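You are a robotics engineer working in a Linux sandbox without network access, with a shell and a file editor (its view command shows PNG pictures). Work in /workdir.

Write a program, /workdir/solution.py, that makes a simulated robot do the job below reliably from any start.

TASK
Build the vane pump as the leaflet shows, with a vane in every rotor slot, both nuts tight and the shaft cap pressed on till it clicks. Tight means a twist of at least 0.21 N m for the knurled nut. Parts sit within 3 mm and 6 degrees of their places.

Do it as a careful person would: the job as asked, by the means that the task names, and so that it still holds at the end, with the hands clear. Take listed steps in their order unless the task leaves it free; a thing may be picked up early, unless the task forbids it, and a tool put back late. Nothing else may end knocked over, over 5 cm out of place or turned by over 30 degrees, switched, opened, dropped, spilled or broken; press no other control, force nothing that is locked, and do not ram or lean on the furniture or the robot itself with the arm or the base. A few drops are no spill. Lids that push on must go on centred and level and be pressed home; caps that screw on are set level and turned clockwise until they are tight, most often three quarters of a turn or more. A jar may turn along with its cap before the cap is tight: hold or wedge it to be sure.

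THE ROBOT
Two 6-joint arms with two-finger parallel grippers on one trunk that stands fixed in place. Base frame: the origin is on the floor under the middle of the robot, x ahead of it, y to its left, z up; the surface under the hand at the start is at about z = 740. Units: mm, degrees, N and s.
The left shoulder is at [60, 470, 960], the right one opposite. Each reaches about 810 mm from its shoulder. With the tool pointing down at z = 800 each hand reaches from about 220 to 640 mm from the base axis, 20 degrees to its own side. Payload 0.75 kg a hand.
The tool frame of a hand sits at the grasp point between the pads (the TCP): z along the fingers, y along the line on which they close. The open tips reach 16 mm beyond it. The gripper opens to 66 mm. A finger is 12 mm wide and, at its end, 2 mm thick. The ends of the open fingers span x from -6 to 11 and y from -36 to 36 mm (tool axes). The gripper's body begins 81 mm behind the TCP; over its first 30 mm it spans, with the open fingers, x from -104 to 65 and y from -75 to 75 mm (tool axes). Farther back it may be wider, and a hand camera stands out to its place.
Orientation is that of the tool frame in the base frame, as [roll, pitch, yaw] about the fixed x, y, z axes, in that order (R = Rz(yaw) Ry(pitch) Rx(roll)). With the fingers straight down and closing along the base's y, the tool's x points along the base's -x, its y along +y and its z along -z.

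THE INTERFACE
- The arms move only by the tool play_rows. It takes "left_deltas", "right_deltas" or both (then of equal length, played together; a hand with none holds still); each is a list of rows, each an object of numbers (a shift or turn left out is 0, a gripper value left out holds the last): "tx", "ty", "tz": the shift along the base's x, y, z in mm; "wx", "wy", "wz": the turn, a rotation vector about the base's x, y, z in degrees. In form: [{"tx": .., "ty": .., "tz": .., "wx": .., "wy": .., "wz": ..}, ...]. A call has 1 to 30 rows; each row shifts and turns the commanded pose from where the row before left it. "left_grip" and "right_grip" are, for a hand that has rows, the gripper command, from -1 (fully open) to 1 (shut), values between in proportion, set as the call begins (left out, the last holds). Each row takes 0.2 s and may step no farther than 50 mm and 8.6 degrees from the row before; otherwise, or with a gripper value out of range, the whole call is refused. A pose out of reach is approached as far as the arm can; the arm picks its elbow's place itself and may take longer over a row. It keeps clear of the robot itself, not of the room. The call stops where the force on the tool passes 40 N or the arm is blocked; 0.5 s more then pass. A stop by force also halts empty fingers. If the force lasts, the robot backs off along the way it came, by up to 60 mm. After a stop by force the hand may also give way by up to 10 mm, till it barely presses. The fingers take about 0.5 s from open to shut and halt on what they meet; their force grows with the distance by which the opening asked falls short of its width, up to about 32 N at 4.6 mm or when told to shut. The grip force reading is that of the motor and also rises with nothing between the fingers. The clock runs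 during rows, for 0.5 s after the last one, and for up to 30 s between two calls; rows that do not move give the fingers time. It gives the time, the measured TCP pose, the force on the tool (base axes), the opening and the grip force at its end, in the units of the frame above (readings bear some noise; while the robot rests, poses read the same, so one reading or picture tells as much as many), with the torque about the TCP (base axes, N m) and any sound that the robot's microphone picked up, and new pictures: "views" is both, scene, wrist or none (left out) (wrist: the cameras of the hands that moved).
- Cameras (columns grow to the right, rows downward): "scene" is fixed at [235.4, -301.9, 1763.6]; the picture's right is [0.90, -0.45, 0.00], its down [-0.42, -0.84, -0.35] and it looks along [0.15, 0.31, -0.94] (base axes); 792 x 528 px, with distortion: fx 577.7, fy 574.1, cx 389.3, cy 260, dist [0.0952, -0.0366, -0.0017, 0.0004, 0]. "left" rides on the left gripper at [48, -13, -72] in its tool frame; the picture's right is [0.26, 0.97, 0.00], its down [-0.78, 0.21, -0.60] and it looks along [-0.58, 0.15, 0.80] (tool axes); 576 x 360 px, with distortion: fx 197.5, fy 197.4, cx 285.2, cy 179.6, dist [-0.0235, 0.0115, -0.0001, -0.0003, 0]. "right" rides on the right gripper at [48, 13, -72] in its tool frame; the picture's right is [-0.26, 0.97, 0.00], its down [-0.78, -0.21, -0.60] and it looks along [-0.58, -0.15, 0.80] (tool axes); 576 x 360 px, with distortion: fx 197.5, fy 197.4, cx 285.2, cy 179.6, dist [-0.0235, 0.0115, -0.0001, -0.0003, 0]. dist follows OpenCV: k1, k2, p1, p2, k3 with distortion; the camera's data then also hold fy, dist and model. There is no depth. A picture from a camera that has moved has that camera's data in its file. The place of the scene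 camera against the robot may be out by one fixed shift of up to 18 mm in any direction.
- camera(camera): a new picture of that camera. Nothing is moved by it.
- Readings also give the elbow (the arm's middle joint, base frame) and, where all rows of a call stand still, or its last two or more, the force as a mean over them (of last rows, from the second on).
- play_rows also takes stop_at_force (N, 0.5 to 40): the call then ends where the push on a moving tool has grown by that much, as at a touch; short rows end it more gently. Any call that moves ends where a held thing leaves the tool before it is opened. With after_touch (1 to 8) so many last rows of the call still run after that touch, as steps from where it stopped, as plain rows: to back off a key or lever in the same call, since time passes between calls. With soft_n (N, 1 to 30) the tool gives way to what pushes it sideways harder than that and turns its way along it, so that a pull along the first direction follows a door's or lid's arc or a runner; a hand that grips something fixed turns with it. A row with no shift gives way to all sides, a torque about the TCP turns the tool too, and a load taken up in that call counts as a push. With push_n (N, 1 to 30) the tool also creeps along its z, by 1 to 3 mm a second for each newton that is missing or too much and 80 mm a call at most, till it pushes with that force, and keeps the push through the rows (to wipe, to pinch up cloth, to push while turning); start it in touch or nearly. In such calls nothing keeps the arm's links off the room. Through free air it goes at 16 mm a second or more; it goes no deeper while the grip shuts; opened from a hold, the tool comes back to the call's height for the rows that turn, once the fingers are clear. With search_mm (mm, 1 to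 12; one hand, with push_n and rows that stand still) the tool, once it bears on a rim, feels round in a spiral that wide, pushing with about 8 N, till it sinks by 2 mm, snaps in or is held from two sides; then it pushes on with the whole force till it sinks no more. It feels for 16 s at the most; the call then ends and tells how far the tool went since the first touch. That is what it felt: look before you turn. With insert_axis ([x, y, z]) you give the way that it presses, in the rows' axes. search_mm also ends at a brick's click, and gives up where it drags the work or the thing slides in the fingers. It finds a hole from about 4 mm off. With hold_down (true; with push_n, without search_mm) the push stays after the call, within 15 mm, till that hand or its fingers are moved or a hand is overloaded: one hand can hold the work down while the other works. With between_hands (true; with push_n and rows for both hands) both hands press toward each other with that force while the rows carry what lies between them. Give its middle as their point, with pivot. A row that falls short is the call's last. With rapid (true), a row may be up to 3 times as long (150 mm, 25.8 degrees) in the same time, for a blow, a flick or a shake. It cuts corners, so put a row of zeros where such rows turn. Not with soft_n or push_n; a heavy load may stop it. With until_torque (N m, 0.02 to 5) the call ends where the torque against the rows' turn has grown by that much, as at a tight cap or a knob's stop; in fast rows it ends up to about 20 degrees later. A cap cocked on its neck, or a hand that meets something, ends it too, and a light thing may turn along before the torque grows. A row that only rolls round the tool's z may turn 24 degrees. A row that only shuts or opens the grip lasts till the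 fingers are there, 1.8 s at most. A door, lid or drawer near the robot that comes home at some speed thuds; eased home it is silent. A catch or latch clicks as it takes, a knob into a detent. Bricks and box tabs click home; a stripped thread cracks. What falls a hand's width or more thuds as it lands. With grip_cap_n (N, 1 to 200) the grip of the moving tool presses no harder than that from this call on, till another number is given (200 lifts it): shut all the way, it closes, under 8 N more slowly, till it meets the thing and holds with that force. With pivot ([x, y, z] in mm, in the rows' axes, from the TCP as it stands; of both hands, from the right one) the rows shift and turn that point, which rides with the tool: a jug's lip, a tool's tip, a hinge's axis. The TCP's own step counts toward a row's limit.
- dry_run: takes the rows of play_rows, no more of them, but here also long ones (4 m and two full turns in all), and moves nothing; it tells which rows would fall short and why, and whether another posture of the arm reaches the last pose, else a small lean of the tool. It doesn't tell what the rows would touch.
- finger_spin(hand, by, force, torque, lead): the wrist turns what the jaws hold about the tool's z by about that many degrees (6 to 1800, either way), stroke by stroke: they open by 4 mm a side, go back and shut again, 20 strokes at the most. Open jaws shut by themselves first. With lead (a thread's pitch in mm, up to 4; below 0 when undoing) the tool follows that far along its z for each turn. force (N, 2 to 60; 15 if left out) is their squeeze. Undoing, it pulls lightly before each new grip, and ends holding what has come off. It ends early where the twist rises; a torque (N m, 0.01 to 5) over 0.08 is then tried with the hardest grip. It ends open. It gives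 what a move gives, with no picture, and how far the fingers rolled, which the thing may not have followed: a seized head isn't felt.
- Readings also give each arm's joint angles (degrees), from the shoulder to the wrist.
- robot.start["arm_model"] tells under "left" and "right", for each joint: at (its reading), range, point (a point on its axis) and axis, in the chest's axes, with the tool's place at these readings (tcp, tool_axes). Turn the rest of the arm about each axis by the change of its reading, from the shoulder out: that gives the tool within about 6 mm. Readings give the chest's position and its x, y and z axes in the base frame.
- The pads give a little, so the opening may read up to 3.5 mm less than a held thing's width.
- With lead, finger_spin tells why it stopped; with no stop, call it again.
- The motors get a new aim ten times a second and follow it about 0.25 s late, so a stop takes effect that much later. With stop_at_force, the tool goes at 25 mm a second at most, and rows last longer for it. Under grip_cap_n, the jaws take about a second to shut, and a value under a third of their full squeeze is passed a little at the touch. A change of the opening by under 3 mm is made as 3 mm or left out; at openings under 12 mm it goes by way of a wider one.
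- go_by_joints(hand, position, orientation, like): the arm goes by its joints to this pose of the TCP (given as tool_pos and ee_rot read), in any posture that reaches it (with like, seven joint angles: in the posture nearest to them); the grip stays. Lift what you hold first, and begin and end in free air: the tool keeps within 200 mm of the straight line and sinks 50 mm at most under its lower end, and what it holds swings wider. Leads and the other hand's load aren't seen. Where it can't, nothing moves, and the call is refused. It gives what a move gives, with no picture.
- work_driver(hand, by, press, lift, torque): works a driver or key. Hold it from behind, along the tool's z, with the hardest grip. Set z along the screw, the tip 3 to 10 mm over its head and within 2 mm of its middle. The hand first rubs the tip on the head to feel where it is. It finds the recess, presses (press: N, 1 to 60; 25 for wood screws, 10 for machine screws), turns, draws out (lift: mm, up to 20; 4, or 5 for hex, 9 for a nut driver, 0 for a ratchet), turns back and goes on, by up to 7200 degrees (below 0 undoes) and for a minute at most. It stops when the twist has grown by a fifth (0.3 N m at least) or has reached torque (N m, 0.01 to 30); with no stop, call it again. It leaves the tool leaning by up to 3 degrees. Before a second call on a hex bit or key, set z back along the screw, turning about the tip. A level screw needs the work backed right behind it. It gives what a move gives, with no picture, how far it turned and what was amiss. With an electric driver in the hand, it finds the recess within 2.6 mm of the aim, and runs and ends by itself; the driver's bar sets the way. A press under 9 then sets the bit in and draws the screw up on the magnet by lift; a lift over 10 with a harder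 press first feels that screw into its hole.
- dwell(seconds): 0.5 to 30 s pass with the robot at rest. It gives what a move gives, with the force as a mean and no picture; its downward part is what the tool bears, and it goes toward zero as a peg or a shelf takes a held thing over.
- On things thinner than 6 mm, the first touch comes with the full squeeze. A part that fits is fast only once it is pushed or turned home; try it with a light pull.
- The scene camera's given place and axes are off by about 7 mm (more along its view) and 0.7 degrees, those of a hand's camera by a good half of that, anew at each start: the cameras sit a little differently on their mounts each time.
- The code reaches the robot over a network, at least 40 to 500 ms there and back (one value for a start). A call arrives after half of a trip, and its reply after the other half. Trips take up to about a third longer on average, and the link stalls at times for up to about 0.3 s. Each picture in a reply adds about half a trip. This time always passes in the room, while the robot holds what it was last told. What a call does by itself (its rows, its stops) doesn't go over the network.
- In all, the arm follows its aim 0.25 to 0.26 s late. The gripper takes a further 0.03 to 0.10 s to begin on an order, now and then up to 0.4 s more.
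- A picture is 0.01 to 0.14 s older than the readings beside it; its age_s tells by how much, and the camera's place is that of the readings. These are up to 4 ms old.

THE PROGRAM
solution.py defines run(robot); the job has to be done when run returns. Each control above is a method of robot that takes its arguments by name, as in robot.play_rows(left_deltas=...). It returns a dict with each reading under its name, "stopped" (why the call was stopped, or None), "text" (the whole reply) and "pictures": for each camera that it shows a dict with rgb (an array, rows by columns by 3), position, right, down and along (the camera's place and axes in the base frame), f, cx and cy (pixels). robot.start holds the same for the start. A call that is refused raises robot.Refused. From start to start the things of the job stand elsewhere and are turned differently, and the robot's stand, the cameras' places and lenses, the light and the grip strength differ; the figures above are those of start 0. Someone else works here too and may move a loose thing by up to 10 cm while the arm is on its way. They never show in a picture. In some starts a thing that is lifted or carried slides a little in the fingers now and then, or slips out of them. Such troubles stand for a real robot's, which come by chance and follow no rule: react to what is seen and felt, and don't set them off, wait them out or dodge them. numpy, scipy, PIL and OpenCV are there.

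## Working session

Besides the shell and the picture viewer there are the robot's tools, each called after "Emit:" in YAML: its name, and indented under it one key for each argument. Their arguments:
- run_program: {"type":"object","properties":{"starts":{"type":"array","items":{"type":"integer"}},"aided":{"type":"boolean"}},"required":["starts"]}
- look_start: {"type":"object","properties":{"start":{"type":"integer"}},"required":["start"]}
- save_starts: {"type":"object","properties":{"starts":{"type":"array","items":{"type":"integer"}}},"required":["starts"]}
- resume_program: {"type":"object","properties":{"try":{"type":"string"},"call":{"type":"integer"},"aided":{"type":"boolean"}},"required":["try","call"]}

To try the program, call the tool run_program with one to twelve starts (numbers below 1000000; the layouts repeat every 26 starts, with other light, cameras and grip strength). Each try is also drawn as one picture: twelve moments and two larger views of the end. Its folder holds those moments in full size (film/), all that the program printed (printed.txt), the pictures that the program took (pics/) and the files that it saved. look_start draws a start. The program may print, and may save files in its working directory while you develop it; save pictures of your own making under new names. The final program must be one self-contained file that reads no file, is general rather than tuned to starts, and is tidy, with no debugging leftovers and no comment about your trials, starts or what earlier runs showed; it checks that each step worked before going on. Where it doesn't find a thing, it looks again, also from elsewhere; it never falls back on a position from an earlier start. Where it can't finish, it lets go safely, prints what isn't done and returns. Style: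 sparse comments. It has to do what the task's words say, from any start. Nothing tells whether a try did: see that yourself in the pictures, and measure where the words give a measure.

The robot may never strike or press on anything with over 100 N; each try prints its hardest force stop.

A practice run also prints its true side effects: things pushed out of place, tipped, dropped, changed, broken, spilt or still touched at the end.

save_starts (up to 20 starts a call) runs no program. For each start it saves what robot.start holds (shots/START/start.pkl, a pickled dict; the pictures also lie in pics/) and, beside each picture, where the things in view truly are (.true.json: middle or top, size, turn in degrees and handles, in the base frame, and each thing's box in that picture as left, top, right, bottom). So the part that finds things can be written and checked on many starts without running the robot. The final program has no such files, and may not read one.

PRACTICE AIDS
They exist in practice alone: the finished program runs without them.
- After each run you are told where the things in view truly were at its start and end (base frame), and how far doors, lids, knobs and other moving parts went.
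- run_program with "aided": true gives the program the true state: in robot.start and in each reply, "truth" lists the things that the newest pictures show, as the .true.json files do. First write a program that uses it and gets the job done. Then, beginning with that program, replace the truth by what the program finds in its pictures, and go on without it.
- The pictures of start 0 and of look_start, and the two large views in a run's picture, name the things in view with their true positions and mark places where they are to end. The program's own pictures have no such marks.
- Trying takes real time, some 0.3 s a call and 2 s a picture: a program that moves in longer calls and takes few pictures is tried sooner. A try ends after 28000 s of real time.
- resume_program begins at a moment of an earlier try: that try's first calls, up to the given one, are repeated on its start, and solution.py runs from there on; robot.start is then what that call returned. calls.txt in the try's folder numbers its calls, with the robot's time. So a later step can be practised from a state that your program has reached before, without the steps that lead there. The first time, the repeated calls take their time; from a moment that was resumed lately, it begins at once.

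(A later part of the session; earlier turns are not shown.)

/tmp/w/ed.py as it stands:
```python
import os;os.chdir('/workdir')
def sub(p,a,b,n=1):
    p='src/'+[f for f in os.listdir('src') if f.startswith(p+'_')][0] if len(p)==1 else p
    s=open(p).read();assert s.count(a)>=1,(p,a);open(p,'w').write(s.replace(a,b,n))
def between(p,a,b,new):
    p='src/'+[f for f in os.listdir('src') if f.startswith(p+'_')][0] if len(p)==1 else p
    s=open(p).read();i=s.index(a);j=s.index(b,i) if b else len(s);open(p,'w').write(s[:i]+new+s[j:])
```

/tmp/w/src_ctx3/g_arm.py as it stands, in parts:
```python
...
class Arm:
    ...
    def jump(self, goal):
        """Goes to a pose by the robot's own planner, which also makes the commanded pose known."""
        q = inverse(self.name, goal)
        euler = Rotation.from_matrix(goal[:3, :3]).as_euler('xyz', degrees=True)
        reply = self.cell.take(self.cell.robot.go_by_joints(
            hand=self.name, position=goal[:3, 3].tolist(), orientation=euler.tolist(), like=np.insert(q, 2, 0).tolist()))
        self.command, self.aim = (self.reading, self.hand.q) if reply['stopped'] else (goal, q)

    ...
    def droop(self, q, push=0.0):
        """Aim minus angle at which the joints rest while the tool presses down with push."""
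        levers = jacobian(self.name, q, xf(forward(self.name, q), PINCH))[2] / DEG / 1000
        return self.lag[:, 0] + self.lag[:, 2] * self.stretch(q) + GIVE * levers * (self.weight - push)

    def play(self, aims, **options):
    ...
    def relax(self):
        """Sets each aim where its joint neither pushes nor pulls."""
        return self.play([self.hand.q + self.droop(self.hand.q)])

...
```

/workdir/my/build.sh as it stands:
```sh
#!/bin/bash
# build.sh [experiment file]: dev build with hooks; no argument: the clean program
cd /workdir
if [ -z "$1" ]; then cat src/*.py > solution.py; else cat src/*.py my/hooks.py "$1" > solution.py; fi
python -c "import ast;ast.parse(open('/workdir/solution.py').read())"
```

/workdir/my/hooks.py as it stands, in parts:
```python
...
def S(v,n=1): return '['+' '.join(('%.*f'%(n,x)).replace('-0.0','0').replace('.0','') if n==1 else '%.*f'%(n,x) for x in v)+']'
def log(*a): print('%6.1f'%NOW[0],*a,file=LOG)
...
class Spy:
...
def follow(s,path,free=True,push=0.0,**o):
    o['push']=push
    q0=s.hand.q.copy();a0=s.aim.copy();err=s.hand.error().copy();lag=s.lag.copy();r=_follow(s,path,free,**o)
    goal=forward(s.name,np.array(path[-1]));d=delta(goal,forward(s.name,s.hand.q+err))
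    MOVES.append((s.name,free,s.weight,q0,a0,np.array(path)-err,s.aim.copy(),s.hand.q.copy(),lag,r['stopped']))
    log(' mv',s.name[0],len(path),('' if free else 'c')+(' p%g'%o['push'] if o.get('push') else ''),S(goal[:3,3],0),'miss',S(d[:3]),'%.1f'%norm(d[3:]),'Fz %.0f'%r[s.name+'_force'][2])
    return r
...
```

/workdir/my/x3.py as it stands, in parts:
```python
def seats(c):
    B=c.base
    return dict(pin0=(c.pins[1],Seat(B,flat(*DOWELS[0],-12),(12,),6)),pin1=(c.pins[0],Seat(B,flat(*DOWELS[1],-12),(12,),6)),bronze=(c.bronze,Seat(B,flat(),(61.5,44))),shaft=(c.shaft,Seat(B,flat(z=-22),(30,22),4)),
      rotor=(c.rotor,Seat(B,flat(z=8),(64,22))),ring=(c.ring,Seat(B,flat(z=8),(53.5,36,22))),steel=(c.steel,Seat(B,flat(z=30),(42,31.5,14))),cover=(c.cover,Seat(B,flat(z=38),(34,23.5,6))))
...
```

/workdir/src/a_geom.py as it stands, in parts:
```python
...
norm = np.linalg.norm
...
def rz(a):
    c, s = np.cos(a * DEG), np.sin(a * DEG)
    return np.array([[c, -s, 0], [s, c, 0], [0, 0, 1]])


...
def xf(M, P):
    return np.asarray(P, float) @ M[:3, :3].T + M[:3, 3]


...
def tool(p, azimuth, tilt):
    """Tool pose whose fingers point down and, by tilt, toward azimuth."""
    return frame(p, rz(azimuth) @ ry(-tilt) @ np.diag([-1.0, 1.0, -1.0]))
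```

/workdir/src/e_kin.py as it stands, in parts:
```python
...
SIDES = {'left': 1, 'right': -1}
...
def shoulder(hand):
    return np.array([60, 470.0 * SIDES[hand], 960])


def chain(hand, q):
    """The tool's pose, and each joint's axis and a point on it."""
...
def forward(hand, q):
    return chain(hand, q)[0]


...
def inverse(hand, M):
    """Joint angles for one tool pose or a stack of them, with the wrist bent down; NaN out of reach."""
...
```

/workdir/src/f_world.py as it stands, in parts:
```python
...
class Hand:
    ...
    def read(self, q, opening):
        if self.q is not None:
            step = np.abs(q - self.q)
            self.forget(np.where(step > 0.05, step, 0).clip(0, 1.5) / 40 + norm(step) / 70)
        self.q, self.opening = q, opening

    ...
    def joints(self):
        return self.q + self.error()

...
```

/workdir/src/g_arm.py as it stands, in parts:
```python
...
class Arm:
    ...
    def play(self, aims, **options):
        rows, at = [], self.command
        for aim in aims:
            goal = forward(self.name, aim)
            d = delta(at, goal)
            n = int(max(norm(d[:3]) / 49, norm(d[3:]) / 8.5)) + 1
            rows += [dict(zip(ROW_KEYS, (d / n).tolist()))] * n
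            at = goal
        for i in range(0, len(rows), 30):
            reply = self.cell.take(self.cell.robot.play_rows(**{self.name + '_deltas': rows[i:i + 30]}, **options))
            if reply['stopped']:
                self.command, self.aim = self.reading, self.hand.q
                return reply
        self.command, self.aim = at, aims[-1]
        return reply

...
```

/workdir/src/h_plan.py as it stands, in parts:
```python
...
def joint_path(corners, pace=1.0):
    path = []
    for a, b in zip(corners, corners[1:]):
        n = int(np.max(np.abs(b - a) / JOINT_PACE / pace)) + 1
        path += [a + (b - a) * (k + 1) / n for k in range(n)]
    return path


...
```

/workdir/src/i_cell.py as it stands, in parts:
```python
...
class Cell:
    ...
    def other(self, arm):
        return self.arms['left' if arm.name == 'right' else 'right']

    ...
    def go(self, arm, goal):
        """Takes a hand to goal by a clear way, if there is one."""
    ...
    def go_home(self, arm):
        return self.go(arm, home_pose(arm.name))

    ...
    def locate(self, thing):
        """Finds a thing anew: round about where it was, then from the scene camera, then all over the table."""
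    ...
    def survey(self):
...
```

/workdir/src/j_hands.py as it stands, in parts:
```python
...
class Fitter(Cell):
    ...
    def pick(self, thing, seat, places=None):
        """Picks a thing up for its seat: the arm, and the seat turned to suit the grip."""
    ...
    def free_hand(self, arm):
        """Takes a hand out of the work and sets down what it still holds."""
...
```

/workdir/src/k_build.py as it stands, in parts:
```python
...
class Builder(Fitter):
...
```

```bash
cd /workdir; rm -f my/a.png; python - <<'E'
import cv2,numpy as np
ims=[cv2.resize(cv2.imread(f'runs/{d}/ov/{n}.jpg'),None,fx=.6,fy=.6,interpolation=cv2.INTER_AREA) for d,n in (('024_start39','098l'),('024_start39','099l'),('020_start1','044l'),('020_start1','045l'))]
cv2.imwrite('my/a.png',np.vstack([np.hstack(ims[:2]),np.hstack(ims[2:])]))
E
awk '$1>=436 && $1<=570' runs/024_start39/log.txt | grep -v " mv " | cut -c1-130 | tail -22; ls runs/024_start39/film | head -20
```

```text
 487.3 look 108 l[-0.2 -0.3 0.4] ring:0.82/179
 487.3 direct inf detour 3.1
 501.5 look 109 l[-1.1 -1 -0.3] ring:0.80/200
 504.7 look 110 l[-0.6 -0.5 0.2] ring:0.78/261
 509.4 look 111 l[-0.4 -0.4 0] ring:0.78/272
 514.8  grip l 0 -> 0.0 [7.2 10.3 -1.2]
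 517.1  grip l 36 -> 36.0 [-0.5 -1.3 0.3]
 517.1 PRINT fitting the cam ring: the fingers missed the cam ring
 519.9 look 112 l[-0.5 0.3 0.7] 
 522.2 look 113 l[-0.1 0 0.3] ring:0.81/175
 524.4 look 114 l[0 0 0] ring:0.83/178
 524.4 direct inf detour 3.1
 538.0 look 115 l[-0.7 -1 -0.4] ring:0.78/205
 541.2 look 116 l[-0.3 -0.5 0.1] ring:0.77/263
 545.9 look 117 l[-0.1 -0.2 0.2] ring:0.77/276
 550.7  grip l 0 -> 23.9 [2.6 5.7 -1.6]
 551.5 look 118 l[0 -0.4 0.4] ring:0.75/264 held [7.3 -36.2 27.7] t11.7 inB [-76 68.5 -53.2 -32.9]
 554.6 look 119 l[-0.5 -0.1 0.7] ring:0.76/262 held [4.2 -35.6 28.1] t10.2 inB [-82.8 66.8 -47.7 -29.3]
 558.6 STOPPED play_rows stopped in row 7 (left hand): the force on the tool passed its limit at 40 N (the readings are from after
 558.6 PRINT fitting the cam ring: the left hand was held up on its way
 558.6 FAILED fitting the cam ring Traceback (most recent call last):
 564.1 look 120 l[0 0 0] ring:0.77/260 held [3.3 -35.7 28] t1.6 inB [-119.6 -201.4 -36.8 -50.5]
00_0s.png
01_67s.png
02_123s.png
03_252s.png
04_396s.png
05_705s.png
06_861s.png
07_1151s.png
08_1421s.png
09_1948s.png
10_2279s.png
11_2536s.png
```

View /workdir/my/a.png

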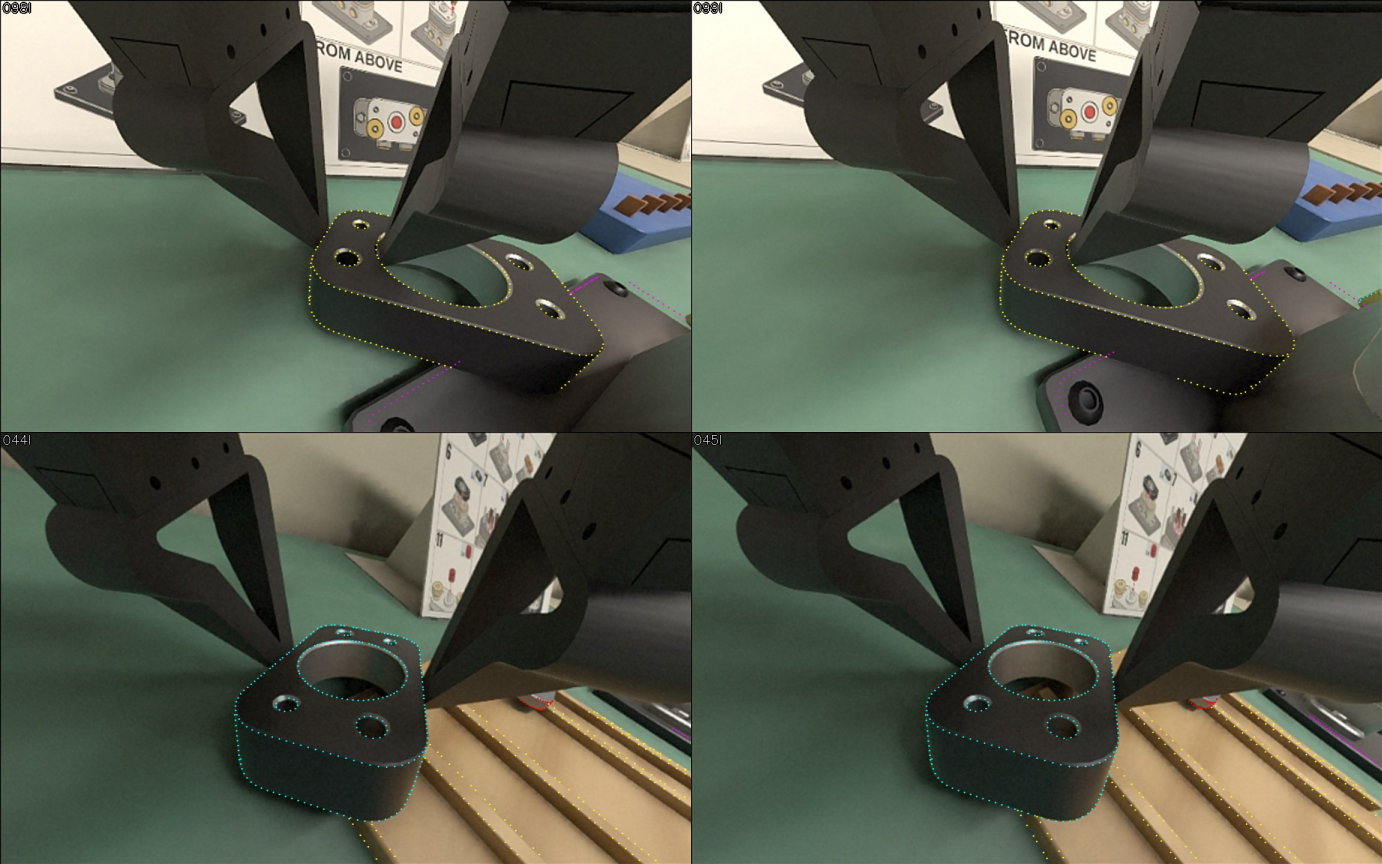

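```bash
cd /workdir; cat > my/x7.py <<'E'
def probe(c,arm,tag):
    s=SIDES[arm.name]
    for tilt,rs in((30,(450,500,540,570,600,630,660,690)),(0,(450,500,540,570))):
        for r in rs:
            az=-48*s;p=shoulder(arm.name)+rz(az)@(r,0,0);p[2]=930
            q=inverse(arm.name,tool(p,az,tilt))
            if np.isnan(q).any() or q[1]>69: continue
            up=q-(0,6,0,0,0,0);home=inverse(arm.name,tool(shoulder(arm.name)+rz(az)@(380,0,40),az,tilt))
            path=joint_path([arm.hand.joints(),np.r_[up[0],min(arm.hand.joints()[1],up[1]),up[2:]],q],.6)
            arm.follow(path,False)
            q0=arm.hand.q.copy();a0=arm.aim.copy();out=[]
            rep=arm.play([q0+arm.droop(q0)-np.array([0,4.9,0,0,0,0])]);out.append(arm.hand.q[1]-q0[1])
            rep2=arm.play([arm.aim]*3);out.append(arm.hand.q[1]-q0[1])
            _,_,pts=chain(arm.name,q0);u=(pts[3]-shoulder(arm.name))[:2];u/=norm(u)
            rr=[(x-shoulder(arm.name))[:2]@u for x in(pts[2],pts[3],forward(arm.name,q0)[:3,3],xf(forward(arm.name,q0),arm.load.M[:3,3]) if arm.load else pts[0])]
            log('PROBE',tag,arm.name[0],S(rr,0),'q',S(q0[1:3]),'down aim-q',S((a0-q0)[1:3],2),'got',S(out,2),'aim-q',S((arm.aim-arm.hand.q)[1:3],2),'F',S(rep[arm.name+'_force'],0),S(rep2[arm.name+'_force'],0))
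            arm.relax()
        q=arm.hand.joints();arm.follow(joint_path([q,q+(0,0,12,0,10,0)],.5),False)
        arm.follow(joint_path([arm.hand.joints(),home],.3),False)
def run(robot):
    c=Builder(Spy(robot))
    try:
        c.survey()
        for k,t in enumerate((c.ring,c.bronze)):
            if not t.known: c.locate(t)
            arm,seat=c.pick(t,c.seats[t]);c.go_home(c.other(arm));c.go(arm,tool((350,200*SIDES[arm.name],980),-48*SIDES[arm.name],20))
            probe(c,arm,t.kind.name[:4]);c.free_hand(arm)
        c.go(arm,tool((350,200*SIDES[arm.name],980),-48*SIDES[arm.name],20));probe(c,arm,'none')
    except Exception: log(traceback.format_exc())
E
my/build.sh my/x7.py
```

```text
(no output)
```

Emit:
run_program:
  starts: [0,28]
  aided: true

```text
start 0: the program ran to its end; ended at 193 s after 107 calls; force stops 10, the hardest at 40 N; side effects: none; picture: runs/026_start0/film.png
truly, at the start (base frame, mm): bronze wear plate middle [473.0, 201.0, 762.0], turned -84.0 degrees; cam ring middle [378.0, 190.0, 756.0], turned 20.0 degrees; steel port plate middle [576.0, 212.0, 762.0], turned -84.0 degrees; pump cover middle [380.0, 310.0, 755.0], turned 52.0 degrees; dowel pin middle [640.0, -207.0, 778.0], turned -101.0 degrees; dowel pin middle [632.0, -246.0, 778.0], turned -101.0 degrees; pump shaft middle [623.0, -295.0, 791.0], turned -101.0 degrees; slotted rotor middle [604.0, -363.0, 777.0], turned -101.0 degrees; pump vane middle [559.0, -192.0, 770.0], turned -11.0 degrees; pump vane middle [553.0, -227.0, 770.0], turned -11.0 degrees; pump vane middle [546.0, -262.0, 770.0], turned -11.0 degrees; pump vane middle [539.0, -298.0, 770.0], turned -11.0 degrees; pump vane middle [532.0, -333.0, 770.0], turned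 -11.0 degrees; pump vane middle [525.0, -368.0, 770.0], turned -11.0 degrees; knurled nut middle [455.0, -332.0, 751.0], turned -14.0 degrees; knurled nut middle [432.0, -153.0, 751.0], turned -11.0 degrees
truly, at the end (base frame, mm): bronze wear plate middle [473.0, 201.0, 762.0], turned -84.0 degrees; cam ring middle [275.0, -14.0, 751.0], turned -101.0 degrees; steel port plate middle [576.0, 212.0, 762.0], turned -84.0 degrees; pump cover middle [380.0, 310.0, 755.0], turned 52.0 degrees; dowel pin middle [640.0, -207.0, 778.0], turned -101.0 degrees; dowel pin middle [632.0, -246.0, 778.0], turned -101.0 degrees; pump shaft middle [623.0, -295.0, 791.0], turned -101.0 degrees; slotted rotor middle [604.0, -363.0, 777.0], turned -101.0 degrees; pump vane middle [559.0, -192.0, 770.0], turned -11.0 degrees; pump vane middle [553.0, -227.0, 770.0], turned -11.0 degrees; pump vane middle [546.0, -262.0, 770.0], turned -11.0 degrees; pump vane middle [539.0, -298.0, 770.0], turned -11.0 degrees; pump vane middle [532.0, -333.0, 770.0], turned -11.0 degrees; pump vane middle [525.0, -368.0, 770.0], turned -11.0 degrees; knurled nut middle [455.0, -332.0, 751.0], turned -14.0 degrees; knurled nut middle [432.0, -153.0, 751.0], turned -11.0 degrees

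start 28: the program ran to its end; ended at 199 s after 107 calls; force stops 9, the hardest at 40 N; side effects: none; picture: runs/026_start28/film.png
truly, at the start (base frame, mm): bronze wear plate middle [429.0, 317.0, 762.0], turned -81.0 degrees; cam ring middle [564.0, 521.0, 759.0], turned 153.0 degrees; steel port plate middle [532.0, 334.0, 762.0], turned -81.0 degrees; pump cover middle [331.0, 256.0, 749.0], turned -138.0 degrees; dowel pin middle [645.0, -143.0, 778.0], turned -124.0 degrees; dowel pin middle [623.0, -176.0, 778.0], turned -124.0 degrees; pump shaft middle [595.0, -218.0, 791.0], turned -124.0 degrees; slotted rotor middle [551.0, -273.0, 777.0], turned -124.0 degrees; pump vane middle [577.0, -97.0, 770.0], turned -34.0 degrees; pump vane middle [557.0, -127.0, 770.0], turned -34.0 degrees; pump vane middle [537.0, -157.0, 770.0], turned -34.0 degrees; pump vane middle [517.0, -187.0, 770.0], turned -34.0 degrees; pump vane middle [497.0, -217.0, 770.0], turned -34.0 degrees; pump vane middle [477.0, -247.0, 770.0], turned -34.0 degrees; knurled nut middle [309.0, 3.0, 751.0], turned 109.0 degrees; knurled nut middle [273.0, 69.0, 751.0], turned 62.0 degrees
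truly, at the end (base frame, mm): bronze wear plate middle [429.0, 317.0, 762.0], turned -80.0 degrees; cam ring middle [271.0, 380.0, 751.0], turned 59.0 degrees; steel port plate middle [532.0, 334.0, 762.0], turned -80.0 degrees; pump cover middle [331.0, 256.0, 749.0], turned -138.0 degrees; dowel pin middle [645.0, -143.0, 778.0], turned -124.0 degrees; dowel pin middle [623.0, -176.0, 778.0], turned -124.0 degrees; pump shaft middle [595.0, -218.0, 791.0], turned -124.0 degrees; slotted rotor middle [551.0, -273.0, 777.0], turned -124.0 degrees; pump vane middle [577.0, -97.0, 770.0], turned -34.0 degrees; pump vane middle [557.0, -127.0, 770.0], turned -34.0 degrees; pump vane middle [537.0, -157.0, 770.0], turned -34.0 degrees; pump vane middle [517.0, -187.0, 770.0], turned -34.0 degrees; pump vane middle [497.0, -217.0, 770.0], turned -34.0 degrees; pump vane middle [477.0, -247.0, 770.0], turned -34.0 degrees; knurled nut middle [309.0, 3.0, 751.0], turned 109.0 degrees; knurled nut middle [273.0, 69.0, 751.0], turned 62.0 degrees
```

```bash
cd /workdir; for s in 0 28; do grep -h "PROBE\|STOP\|Error\|Trouble" runs/026_start$s/log.txt | cut -c1-150; done
```

```text
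  75.0 PROBE cam  l [85 346 442 445] q [4.9 114.8] down aim-q [-0.47 -0.62] got [-4.42 -4.46] aim-q [-1.90 -1.07] F [4 -5 -7] [6 -5 -7]
  81.6 PROBE cam  l [126 396 494 496] q [13.2 102.7] down aim-q [-0.72 -1.32] got [-4.01 -4.07] aim-q [-2.59 -0.90] F [3 -4 -10] [4 -4 -9]
  87.8 PROBE cam  l [158 436 533 536] q [19.9 92.4] down aim-q [-0.87 -1.50] got [-3.87 -3.90] aim-q [-2.98 -0.76] F [1 -2 -11] [3 -2 -10]
  93.8 PROBE cam  l [180 465 564 567] q [24.8 83.3] down aim-q [-0.50 -1.23] got [-4.26 -4.28] aim-q [-2.78 -0.93] F [6 -7 -8] [6 -6 -8]
  99.0 STOPPED play_rows stopped in row 2 (left hand): the force on the tool passed its limit at 40 N (the readings are from after the stop); the comm
 100.3 PROBE cam  l [203 494 595 598] q [30.3 73.5] down aim-q [-0.32 -1.35] got [-0.24 -0.20] aim-q [-0.03 -0.05] F [-0 -0 -3] [0 -1 -3]
 105.6 STOPPED play_rows stopped in row 2 (left hand): the force on the tool passed its limit at 40 N (the readings are from after the stop); the comm
 106.8 PROBE cam  l [226 524 629 633] q [36.5 60.4] down aim-q [-0.04 0.05] got [0.20 0.25] aim-q [-0.05 0.01] F [-1 2 -4] [-2 2 -4]
 112.0 STOPPED play_rows stopped in row 2 (left hand): the force on the tool passed its limit at 40 N (the readings are from after the stop); the comm
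 113.3 PROBE cam  l [253 553 660 664] q [44.6 45.2] down aim-q [-0.06 0.14] got [0.14 0.36] aim-q [-0.22 0.17] F [1 -0 -4] [2 -2 -2]
 117.8 STOPPED play_rows stopped in row 4 (left hand): the force on the tool passed its limit at 40 N (the readings are from after the stop); the comm
 119.2 STOPPED play_rows stopped in row 4 (left hand): the force on the tool passed its limit at 40 N (the readings are from after the stop); the comm
 120.7 STOPPED play_rows stopped in row 2 (left hand): the force on the tool passed its limit at 40 N (the readings are from after the stop); the comm
 122.0 PROBE cam  l [253 543 573 566] q [44.5 60.4] down aim-q [0.00 0.00] got [-0.16 -0.11] aim-q [-0.04 -0.01] F [2 -1 -3] [2 -1 -3]
 124.3 STOPPED play_rows stopped in row 5 (left hand): the force on the tool passed its limit at 40 N (the readings are from after the stop); the comm
 126.7 PROBE cam  l [252 544 571 564] q [44.4 59.5] down aim-q [0.00 0.00] got [-0.03 -0.09] aim-q [-7.28 1.01] F [22 -22 -18] [23 -24 -18]
 129.2 STOPPED play_rows stopped in row 5 (left hand): the force on the tool passed its limit at 40 N (the readings are from after the stop); the comm
 130.8 STOPPED play_rows stopped in row 2 (left hand): the force on the tool passed its limit at 40 N (the readings are from after the stop); the comm
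 132.0 PROBE cam  l [252 550 566 557] q [44.2 52.6] down aim-q [0.00 0.00] got [-0.02 -0.05] aim-q [0.03 -0.14] F [2 -1 -4] [-0 -0 -3]
 137.4 STOPPED play_rows stopped in row 2 (left hand): the force on the tool passed its limit at 40 N (the readings are from after the stop); the comm
 138.7 PROBE cam  l [268 565 568 557] q [50 31] down aim-q [-1.27 1.55] got [-0.14 -0.06] aim-q [-0.08 0.08] F [2 -1 -3] [-2 3 -5]
    raise Trouble(f'the fingers missed the {kind.name}')
<run_path>.Trouble: the fingers missed the bronze plate
  76.8 PROBE cam  l [86 345 444 452] q [5.1 115.3] down aim-q [-0.63 -0.68] got [-4.42 -4.46] aim-q [-1.96 -0.84] F [5 -5 -8] [5 -5 -9]
  83.4 PROBE cam  l [126 396 495 504] q [13.2 103] down aim-q [-0.55 -1.13] got [-4.16 -4.22] aim-q [-2.40 -0.78] F [6 -5 -8] [4 -4 -9]
  89.8 PROBE cam  l [159 436 536 545] q [20 92.4] down aim-q [-0.73 -1.14] got [-3.80 -3.88] aim-q [-2.91 -0.73] F [3 -4 -11] [4 -3 -9]
  96.0 PROBE cam  l [183 467 566 575] q [25.5 83.4] down aim-q [-0.94 -0.95] got [-3.76 -3.80] aim-q [-3.11 -0.64] F [2 -2 -10] [2 -2 -10]
 102.2 PROBE cam  l [206 496 596 605] q [31.2 73.6] down aim-q [-0.93 -1.01] got [-0.22 -0.31] aim-q [-6.72 -0.77] F [22 -23 -17] [20 -21 -18]
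 107.5 STOPPED play_rows stopped in row 2 (left hand): the force on the tool passed its limit at 40 N (the readings are from after the stop); the comm
 108.8 PROBE cam  l [231 526 626 635] q [37.7 62] down aim-q [-0.92 -1.05] got [0.02 -0.01] aim-q [0.03 -0.15] F [-1 -0 -3] [0 1 -3]
 114.7 STOPPED play_rows stopped in row 2 (left hand): the force on the tool passed its limit at 40 N (the readings are from after the stop); the comm
 116.0 PROBE cam  l [254 554 661 671] q [45.1 46.1] down aim-q [-0.12 -0.33] got [0.10 0.13] aim-q [-0.03 -0.03] F [-4 3 -4] [-6 6 -6]
 120.6 STOPPED play_rows stopped in row 5 (left hand): the force on the tool passed its limit at 40 N (the readings are from after the stop); the comm
 122.2 STOPPED play_rows stopped in row 5 (left hand): the force on the tool passed its limit at 40 N (the readings are from after the stop); the comm
 125.2 PROBE cam  l [255 542 564 562] q [45.3 61.6] down aim-q [0.00 0.00] got [-0.07 -0.06] aim-q [-7.04 0.74] F [23 -24 -21] [1 -2 -4]
 128.6 STOPPED play_rows stopped in row 9 (left hand): the force on the tool passed its limit at 40 N (the readings are from after the stop); the comm
 131.6 PROBE cam  l [254 537 530 524] q [45 64.7] down aim-q [0.00 0.00] got [-0.10 -0.06] aim-q [-6.97 1.12] F [22 -25 -20] [-1 2 -4]
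 134.4 STOPPED play_rows stopped in row 6 (left hand): the force on the tool passed its limit at 40 N (the readings are from after the stop); the comm
 135.9 STOPPED play_rows stopped in row 2 (left hand): the force on the tool passed its limit at 40 N (the readings are from after the stop); the comm
 137.2 PROBE cam  l [276 559 529 520] q [53.4 56.1] down aim-q [0.00 0.00] got [-0.01 -0.02] aim-q [0.02 -0.12] F [2 -2 -4] [1 -1 -3]
 140.3 STOPPED play_rows stopped in row 7 (left hand): the force on the tool passed its limit at 40 N (the readings are from after the stop); the comm
 141.7 STOPPED play_rows stopped in row 2 (left hand): the force on the tool passed its limit at 40 N (the readings are from after the stop); the comm
 143.1 PROBE cam  l [276 574 562 555] q [53.1 42.1] down aim-q [0.00 0.00] got [-0.14 -0.01] aim-q [-0.14 0.20] F [0 -1 -4] [-2 2 -4]
    raise Trouble(f'the fingers missed the {kind.name}')
<run_path>.Trouble: the fingers missed the bronze plate
```

```bash
cd /workdir; cat > /tmp/w/e1.py <<'E'
exec(open('/tmp/w/ed.py').read())
sub('g',"""            if reply['stopped']:
                self.command, self.aim = self.reading, self.hand.q
                return reply
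""","""            if reply['stopped']:
                self.jump(forward(self.name, self.hand.q + self.droop(self.hand.q)))
                return reply
""")
E
python /tmp/w/e1.py; cat > my/x7.py <<'E'
def probe(c,arm,tag,cases):
    s=SIDES[arm.name];az=-48*s
    for tilt,r in cases:
        p=shoulder(arm.name)+rz(az)@(r,0,0);p[2]=960 if tilt>10 else 900
        q=inverse(arm.name,tool(p,az,tilt))
        if np.isnan(q).any() or q[1]>69: continue
        home=inverse(arm.name,tool(shoulder(arm.name)+rz(az)@(380,0,60),az,tilt))
        arm.follow(joint_path([arm.hand.joints(),home,q],.7),False)
        out=[]
        for rate,n in((.2,14),(.55,5),(1.4,2),(.2,14)):
            q0=arm.hand.q.copy();a0=arm.aim.copy();base=q0+arm.droop(q0)-np.array([0,1.0,0,0,0,0])
            rep=arm.play([base-np.array([0,rate*(k+1),0,0,0,0]) for k in range(n)])
            out.append('%.1f(%.1f %.0f)'%(arm.hand.q[1]-q0[1],(arm.aim-arm.hand.q)[1],rep[arm.name+'_force'][2]))
            arm.relax()
            if arm.hand.q[1]<q0[1]-.5: arm.follow(joint_path([arm.hand.joints(),q],.3),False)
        _,_,pts=chain(arm.name,q0);u=(pts[3]-shoulder(arm.name))[:2];u/=norm(u)
        rr=[(x-shoulder(arm.name))[:2]@u for x in(pts[2],pts[3],forward(arm.name,q0)[:3,3])]
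        log('PROBE',tag,arm.name[0],S(rr,0),'q',S(q0[1:3]),'down',S((a0-q0)[1:2],2),*out)
        q=arm.hand.joints();arm.follow(joint_path([q,q+(0,0,0,0,max(0,min(110-q[4],30)),0)],.7),False)
        q=arm.hand.joints();arm.follow(joint_path([q,q+(0,-4,8,0,0,0)],.12),False)
        arm.follow(joint_path([arm.hand.joints(),home],.25),False)
        if abs(arm.hand.joints()-home).max()>5: log('STUCK');return
def run(robot):
    c=Builder(Spy(robot))
    try:
        c.survey()
        for t,cases in ((c.bronze,((40,600),(40,650),(0,540),(40,690),(0,570))),(c.ring,((40,570),(40,600),(0,500),(40,630),(0,530),(40,660),(0,560),(40,690)))):
            if not t.known: c.locate(t)
            arm,seat=c.pick(t,c.seats[t]);c.go_home(c.other(arm));c.go(arm,tool((350,200*SIDES[arm.name],980),-48*SIDES[arm.name],20))
            probe(c,arm,t.kind.name[:4],cases);c.free_hand(arm)
    except Exception: log(traceback.format_exc())
E
my/build.sh my/x7.py
```

```text
(no output)
```

Emit:
run_program:
  starts: [0,28]
  aided: true

```text
start 0: the program ran to its end; ended at 690 s after 293 calls; force stops 7, the hardest at 40 N; side effects: none; picture: runs/027_start0/film.png
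truly, at the start (base frame, mm): bronze wear plate middle [473.0, 201.0, 762.0], turned -84.0 degrees; cam ring middle [378.0, 190.0, 756.0], turned 20.0 degrees; steel port plate middle [576.0, 212.0, 762.0], turned -84.0 degrees; pump cover middle [380.0, 310.0, 755.0], turned 52.0 degrees; dowel pin middle [640.0, -207.0, 778.0], turned -101.0 degrees; dowel pin middle [632.0, -246.0, 778.0], turned -101.0 degrees; pump shaft middle [623.0, -295.0, 791.0], turned -101.0 degrees; slotted rotor middle [604.0, -363.0, 777.0], turned -101.0 degrees; pump vane middle [559.0, -192.0, 770.0], turned -11.0 degrees; pump vane middle [553.0, -227.0, 770.0], turned -11.0 degrees; pump vane middle [546.0, -262.0, 770.0], turned -11.0 degrees; pump vane middle [539.0, -298.0, 770.0], turned -11.0 degrees; pump vane middle [532.0, -333.0, 770.0], turned -11.0 degrees; pump vane middle [525.0, -368.0, 770.0], turned -11.0 degrees; knurled nut middle [455.0, -332.0, 751.0], turned -14.0 degrees; knurled nut middle [432.0, -153.0, 751.0], turned -11.0 degrees
truly, at the end (base frame, mm): bronze wear plate middle [273.0, -6.0, 744.0], turned -100.0 degrees; cam ring middle [316.0, 152.0, 751.0], turned -1.0 degrees; steel port plate middle [576.0, 212.0, 762.0], turned -84.0 degrees; pump cover middle [380.0, 310.0, 755.0], turned 52.0 degrees; dowel pin middle [640.0, -207.0, 778.0], turned -101.0 degrees; dowel pin middle [632.0, -246.0, 778.0], turned -101.0 degrees; pump shaft middle [623.0, -295.0, 791.0], turned -101.0 degrees; slotted rotor middle [604.0, -363.0, 777.0], turned -101.0 degrees; pump vane middle [559.0, -192.0, 770.0], turned -11.0 degrees; pump vane middle [553.0, -227.0, 770.0], turned -11.0 degrees; pump vane middle [546.0, -262.0, 770.0], turned -11.0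 degrees; pump vane middle [539.0, -298.0, 770.0], turned -11.0 degrees; pump vane middle [532.0, -333.0, 770.0], turned -11.0 degrees; pump vane middle [525.0, -368.0, 770.0], turned -11.0 degrees; knurled nut middle [455.0, -332.0, 751.0], turned -14.0 degrees; knurled nut middle [432.0, -153.0, 751.0], turned -11.0 degrees

start 28: the program ran to its end; ended at 682 s after 285 calls; force stops 6, the hardest at 40 N; side effects: none; picture: runs/027_start28/film.png
truly, at the start (base frame, mm): bronze wear plate middle [429.0, 317.0, 762.0], turned -81.0 degrees; cam ring middle [564.0, 521.0, 759.0], turned 153.0 degrees; steel port plate middle [532.0, 334.0, 762.0], turned -81.0 degrees; pump cover middle [331.0, 256.0, 749.0], turned -138.0 degrees; dowel pin middle [645.0, -143.0, 778.0], turned -124.0 degrees; dowel pin middle [623.0, -176.0, 778.0], turned -124.0 degrees; pump shaft middle [595.0, -218.0, 791.0], turned -124.0 degrees; slotted rotor middle [551.0, -273.0, 777.0], turned -124.0 degrees; pump vane middle [577.0, -97.0, 770.0], turned -34.0 degrees; pump vane middle [557.0, -127.0, 770.0], turned -34.0 degrees; pump vane middle [537.0, -157.0, 770.0], turned -34.0 degrees; pump vane middle [517.0, -187.0, 770.0], turned -34.0 degrees; pump vane middle [497.0, -217.0, 770.0], turned -34.0 degrees; pump vane middle [477.0, -247.0, 770.0], turned -34.0 degrees; knurled nut middle [309.0, 3.0, 751.0], turned 109.0 degrees; knurled nut middle [273.0, 69.0, 751.0], turned 62.0 degrees
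truly, at the end (base frame, mm): bronze wear plate middle [276.0, 399.0, 744.0], turned -120.0 degrees; cam ring middle [280.0, -78.0, 751.0], turned 121.0 degrees; steel port plate middle [532.0, 334.0, 762.0], turned -81.0 degrees; pump cover middle [331.0, 256.0, 749.0], turned -138.0 degrees; dowel pin middle [645.0, -143.0, 778.0], turned -124.0 degrees; dowel pin middle [623.0, -176.0, 778.0], turned -124.0 degrees; pump shaft middle [595.0, -218.0, 791.0], turned -124.0 degrees; slotted rotor middle [551.0, -273.0, 777.0], turned -124.0 degrees; pump vane middle [577.0, -97.0, 770.0], turned -34.0 degrees; pump vane middle [557.0, -127.0, 770.0], turned -34.0 degrees; pump vane middle [537.0, -157.0, 770.0], turned -34.0 degrees; pump vane middle [517.0, -187.0, 770.0], turned -34.0 degrees; pump vane middle [497.0, -217.0, 770.0], turned -34.0 degrees; pump vane middle [477.0, -247.0, 770.0], turned -34.0 degrees; knurled nut middle [309.0, 3.0, 751.0], turned 109.0 degrees; knurled nut middle [273.0, 69.0, 751.0], turned 62.0 degrees
```

```bash
cd /workdir; for d in $(ls -d runs/* | tail -2); do echo $d; grep -h "PROBE\|STOP\|Error\|Trouble\|STUCK" $d/log.txt | cut -c1-150; done
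```

```text
runs/027_start0
  93.6 PROBE bron l [181 468 594] q [25.1 82] down [-0.78] -3.3(-2.4 -4) -3.0(-2.7 -5) -2.9(-2.8 -8) -3.2(-2.6 -7)
 135.3 PROBE bron l [221 517 644] q [35 64.4] down [-0.55] -3.0(-3.1 -3) -3.1(-2.9 -4) -2.9(-3.2 -8) -3.1(-2.9 -3)
 180.7 PROBE bron l [239 536 534] q [40.1 58.1] down [-0.50] -3.0(-2.9 -7) -3.1(-2.7 -6) -3.3(-2.6 -2) -3.5(-2.4 -3)
 212.6 STOPPED play_rows stopped in row 5 (left hand): the force on the tool passed its limit at 40 N (the readings are from after the stop); the comm
 224.4 PROBE bron l [257 556 683] q [45.8 43.4] down [-2.37] -3.3(-3.0 -3) -0.7(-2.6 -3) -0.2(-6.1 -11) -3.3(-3.0 -2)
 275.7 PROBE bron l [265 565 564] q [48.9 41.3] down [-0.32] -3.0(-3.0 -3) -3.4(-2.7 -7) -3.9(-2.2 -2) -3.4(-2.7 -5)
 363.1 PROBE cam  l [158 439 565] q [19.8 90.7] down [-1.23] -2.7(-3.2 -10) -3.1(-2.8 -8) -3.0(-3.0 -9) -3.0(-3.0 -9)
 402.9 PROBE cam  l [180 467 594] q [24.9 82] down [-1.00] -3.0(-3.2 -8) -3.0(-3.1 -9) -3.2(-3.0 -8) -3.0(-3.1 -7)
 445.8 PROBE cam  l [205 495 494] q [30.8 74.1] down [-0.40] -3.6(-2.4 -6) -3.4(-2.7 -6) -3.7(-2.4 -5) -3.7(-2.4 -6)
 482.6 PROBE cam  l [201 492 625] q [29.8 74.1] down [-2.45] -3.5(-2.9 -5) -0.3(-6.0 -14) -0.3(-6.0 -11) -3.5(-2.9 -7)
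 527.9 PROBE cam  l [227 523 523] q [36.8 63.5] down [-0.03] -4.0(-2.3 -7) -3.7(-2.5 -6) -4.3(-1.9 -5) -4.3(-2.0 -5)
 554.9 STOPPED play_rows stopped in row 2 (left hand): the force on the tool passed its limit at 40 N (the readings are from after the stop); the comm
 564.7 PROBE cam  l [225 520 646] q [36.1 64.3] down [-2.58] -0.2(-6.4 -16) -0.0(-6.4 -13) 0.0(-6.5 -15) -0.1(-6.4 -14)
 601.3 STOPPED play_rows stopped in row 2 (left hand): the force on the tool passed its limit at 40 N (the readings are from after the stop); the comm
 609.5 PROBE cam  l [256 556 554] q [45.7 46.6] down [-2.63] -2.9(-3.6 -10) -0.0(-6.4 -14) -0.1(-2.7 -3) -3.2(-3.3 -8)
 636.8 STOPPED play_rows stopped in row 9 (left hand): the force on the tool passed its limit at 40 N (the readings are from after the stop); the comm
 640.4 STOPPED play_rows stopped in row 5 (left hand): the force on the tool passed its limit at 40 N (the readings are from after the stop); the comm
 644.4 STOPPED play_rows stopped in row 1 (left hand): the force on the tool passed its limit at 40 N (the readings are from after the stop); the comm
 648.5 STOPPED play_rows stopped in row 13 (left hand): the force on the tool passed its limit at 40 N (the readings are from after the stop); the com
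 650.3 PROBE cam  l [260 560 677] q [47.1 44.3] down [-2.88] 0.4(-3.0 -7) 0.2(-2.9 -7) -0.1(-6.6 -12) 0.2(-3.1 -5)
runs/027_start28
  95.0 PROBE bron l [179 466 596] q [24.7 82.3] down [-0.42] -2.8(-2.7 -6) -2.7(-2.7 -8) -2.9(-2.7 -7) -2.9(-2.6 -6)
 138.0 PROBE bron l [221 517 647] q [35.1 64.6] down [-0.66] -2.8(-2.9 -5) -2.7(-3.0 -6) -2.8(-2.9 -5) -3.0(-2.7 -3)
 184.1 PROBE bron l [238 535 536] q [39.8 58.6] down [-0.27] -3.1(-2.6 -2) -2.9(-2.7 -6) -2.9(-2.7 -9) -3.5(-2.2 -3)
 216.7 STOPPED play_rows stopped in row 5 (left hand): the force on the tool passed its limit at 40 N (the readings are from after the stop); the comm
 227.3 PROBE bron l [255 555 685] q [45.1 45.2] down [-2.02] -3.3(-2.6 -1) -0.1(-2.1 -4) -0.1(-5.8 -8) -2.7(-3.2 -8)
 279.2 PROBE bron l [265 565 568] q [48.9 41.5] down [-0.22] -3.3(-2.5 -5) -3.0(-2.7 -4) -3.3(-2.5 -3) -3.2(-2.6 -8)
 364.2 PROBE cam  l [156 436 566] q [19.5 91.6] down [-0.32] -2.6(-2.7 -9) -2.5(-2.7 -11) -2.6(-2.6 -7) -2.7(-2.5 -9)
 404.9 PROBE cam  l [180 466 597] q [24.7 82.7] down [-0.24] -2.6(-2.8 -7) -2.5(-2.8 -9) -2.7(-2.6 -8) -2.8(-2.6 -6)
 448.5 PROBE cam  l [204 494 499] q [30.7 74.7] down [0.26] -3.0(-2.3 -10) -3.1(-2.2 -8) -3.3(-2.0 -7) -3.4(-1.9 -6)
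 486.4 PROBE cam  l [202 491 627] q [30.1 75.7] down [-1.61] -2.9(-2.6 -10) -0.1(-5.3 -13) -0.2(-5.3 -12) -2.9(-2.6 -8)
 532.1 PROBE cam  l [227 522 526] q [36.7 64.3] down [0.69] -3.5(-1.9 -6) -3.5(-1.8 -6) -3.5(-1.8 -5) -3.7(-1.7 -7)
 559.0 STOPPED play_rows stopped in row 14 (left hand): the force on the tool passed its limit at 40 N (the readings are from after the stop); the com
 570.2 PROBE cam  l [227 524 655] q [36.7 62.2] down [-1.78] -0.1(-1.8 -3) -0.0(-5.5 -13) -0.0(-5.5 -13) -0.2(-5.4 -11)
 604.2 STOPPED play_rows stopped in row 5 (left hand): the force on the tool passed its limit at 40 N (the readings are from after the stop); the comm
 612.9 PROBE cam  l [257 556 562] q [45.9 47.2] down [-1.65] -0.1(-5.4 -10) -0.2(-1.7 -2) 0.0(-5.5 -11) -0.2(-5.3 -11)
 647.0 STOPPED play_rows stopped in row 2 (left hand): the force on the tool passed its limit at 40 N (the readings are from after the stop); the comm
 653.4 PROBE cam  l [259 558 686] q [46.5 45.8] down [-1.98] -0.1(-5.6 -13) -0.1(-5.6 -11) 0.1(-1.9 -6) -0.2(-5.5 -8)
 659.1 STOPPED play_rows stopped in row 15 (left hand): the force on the tool passed its limit at 40 N (the readings are from after the stop); the com
 662.5 STOPPED play_rows stopped in row 7 (left hand): the force on the tool passed its limit at 40 N (the readings are from after the stop); the comm
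 663.5 STUCK
```

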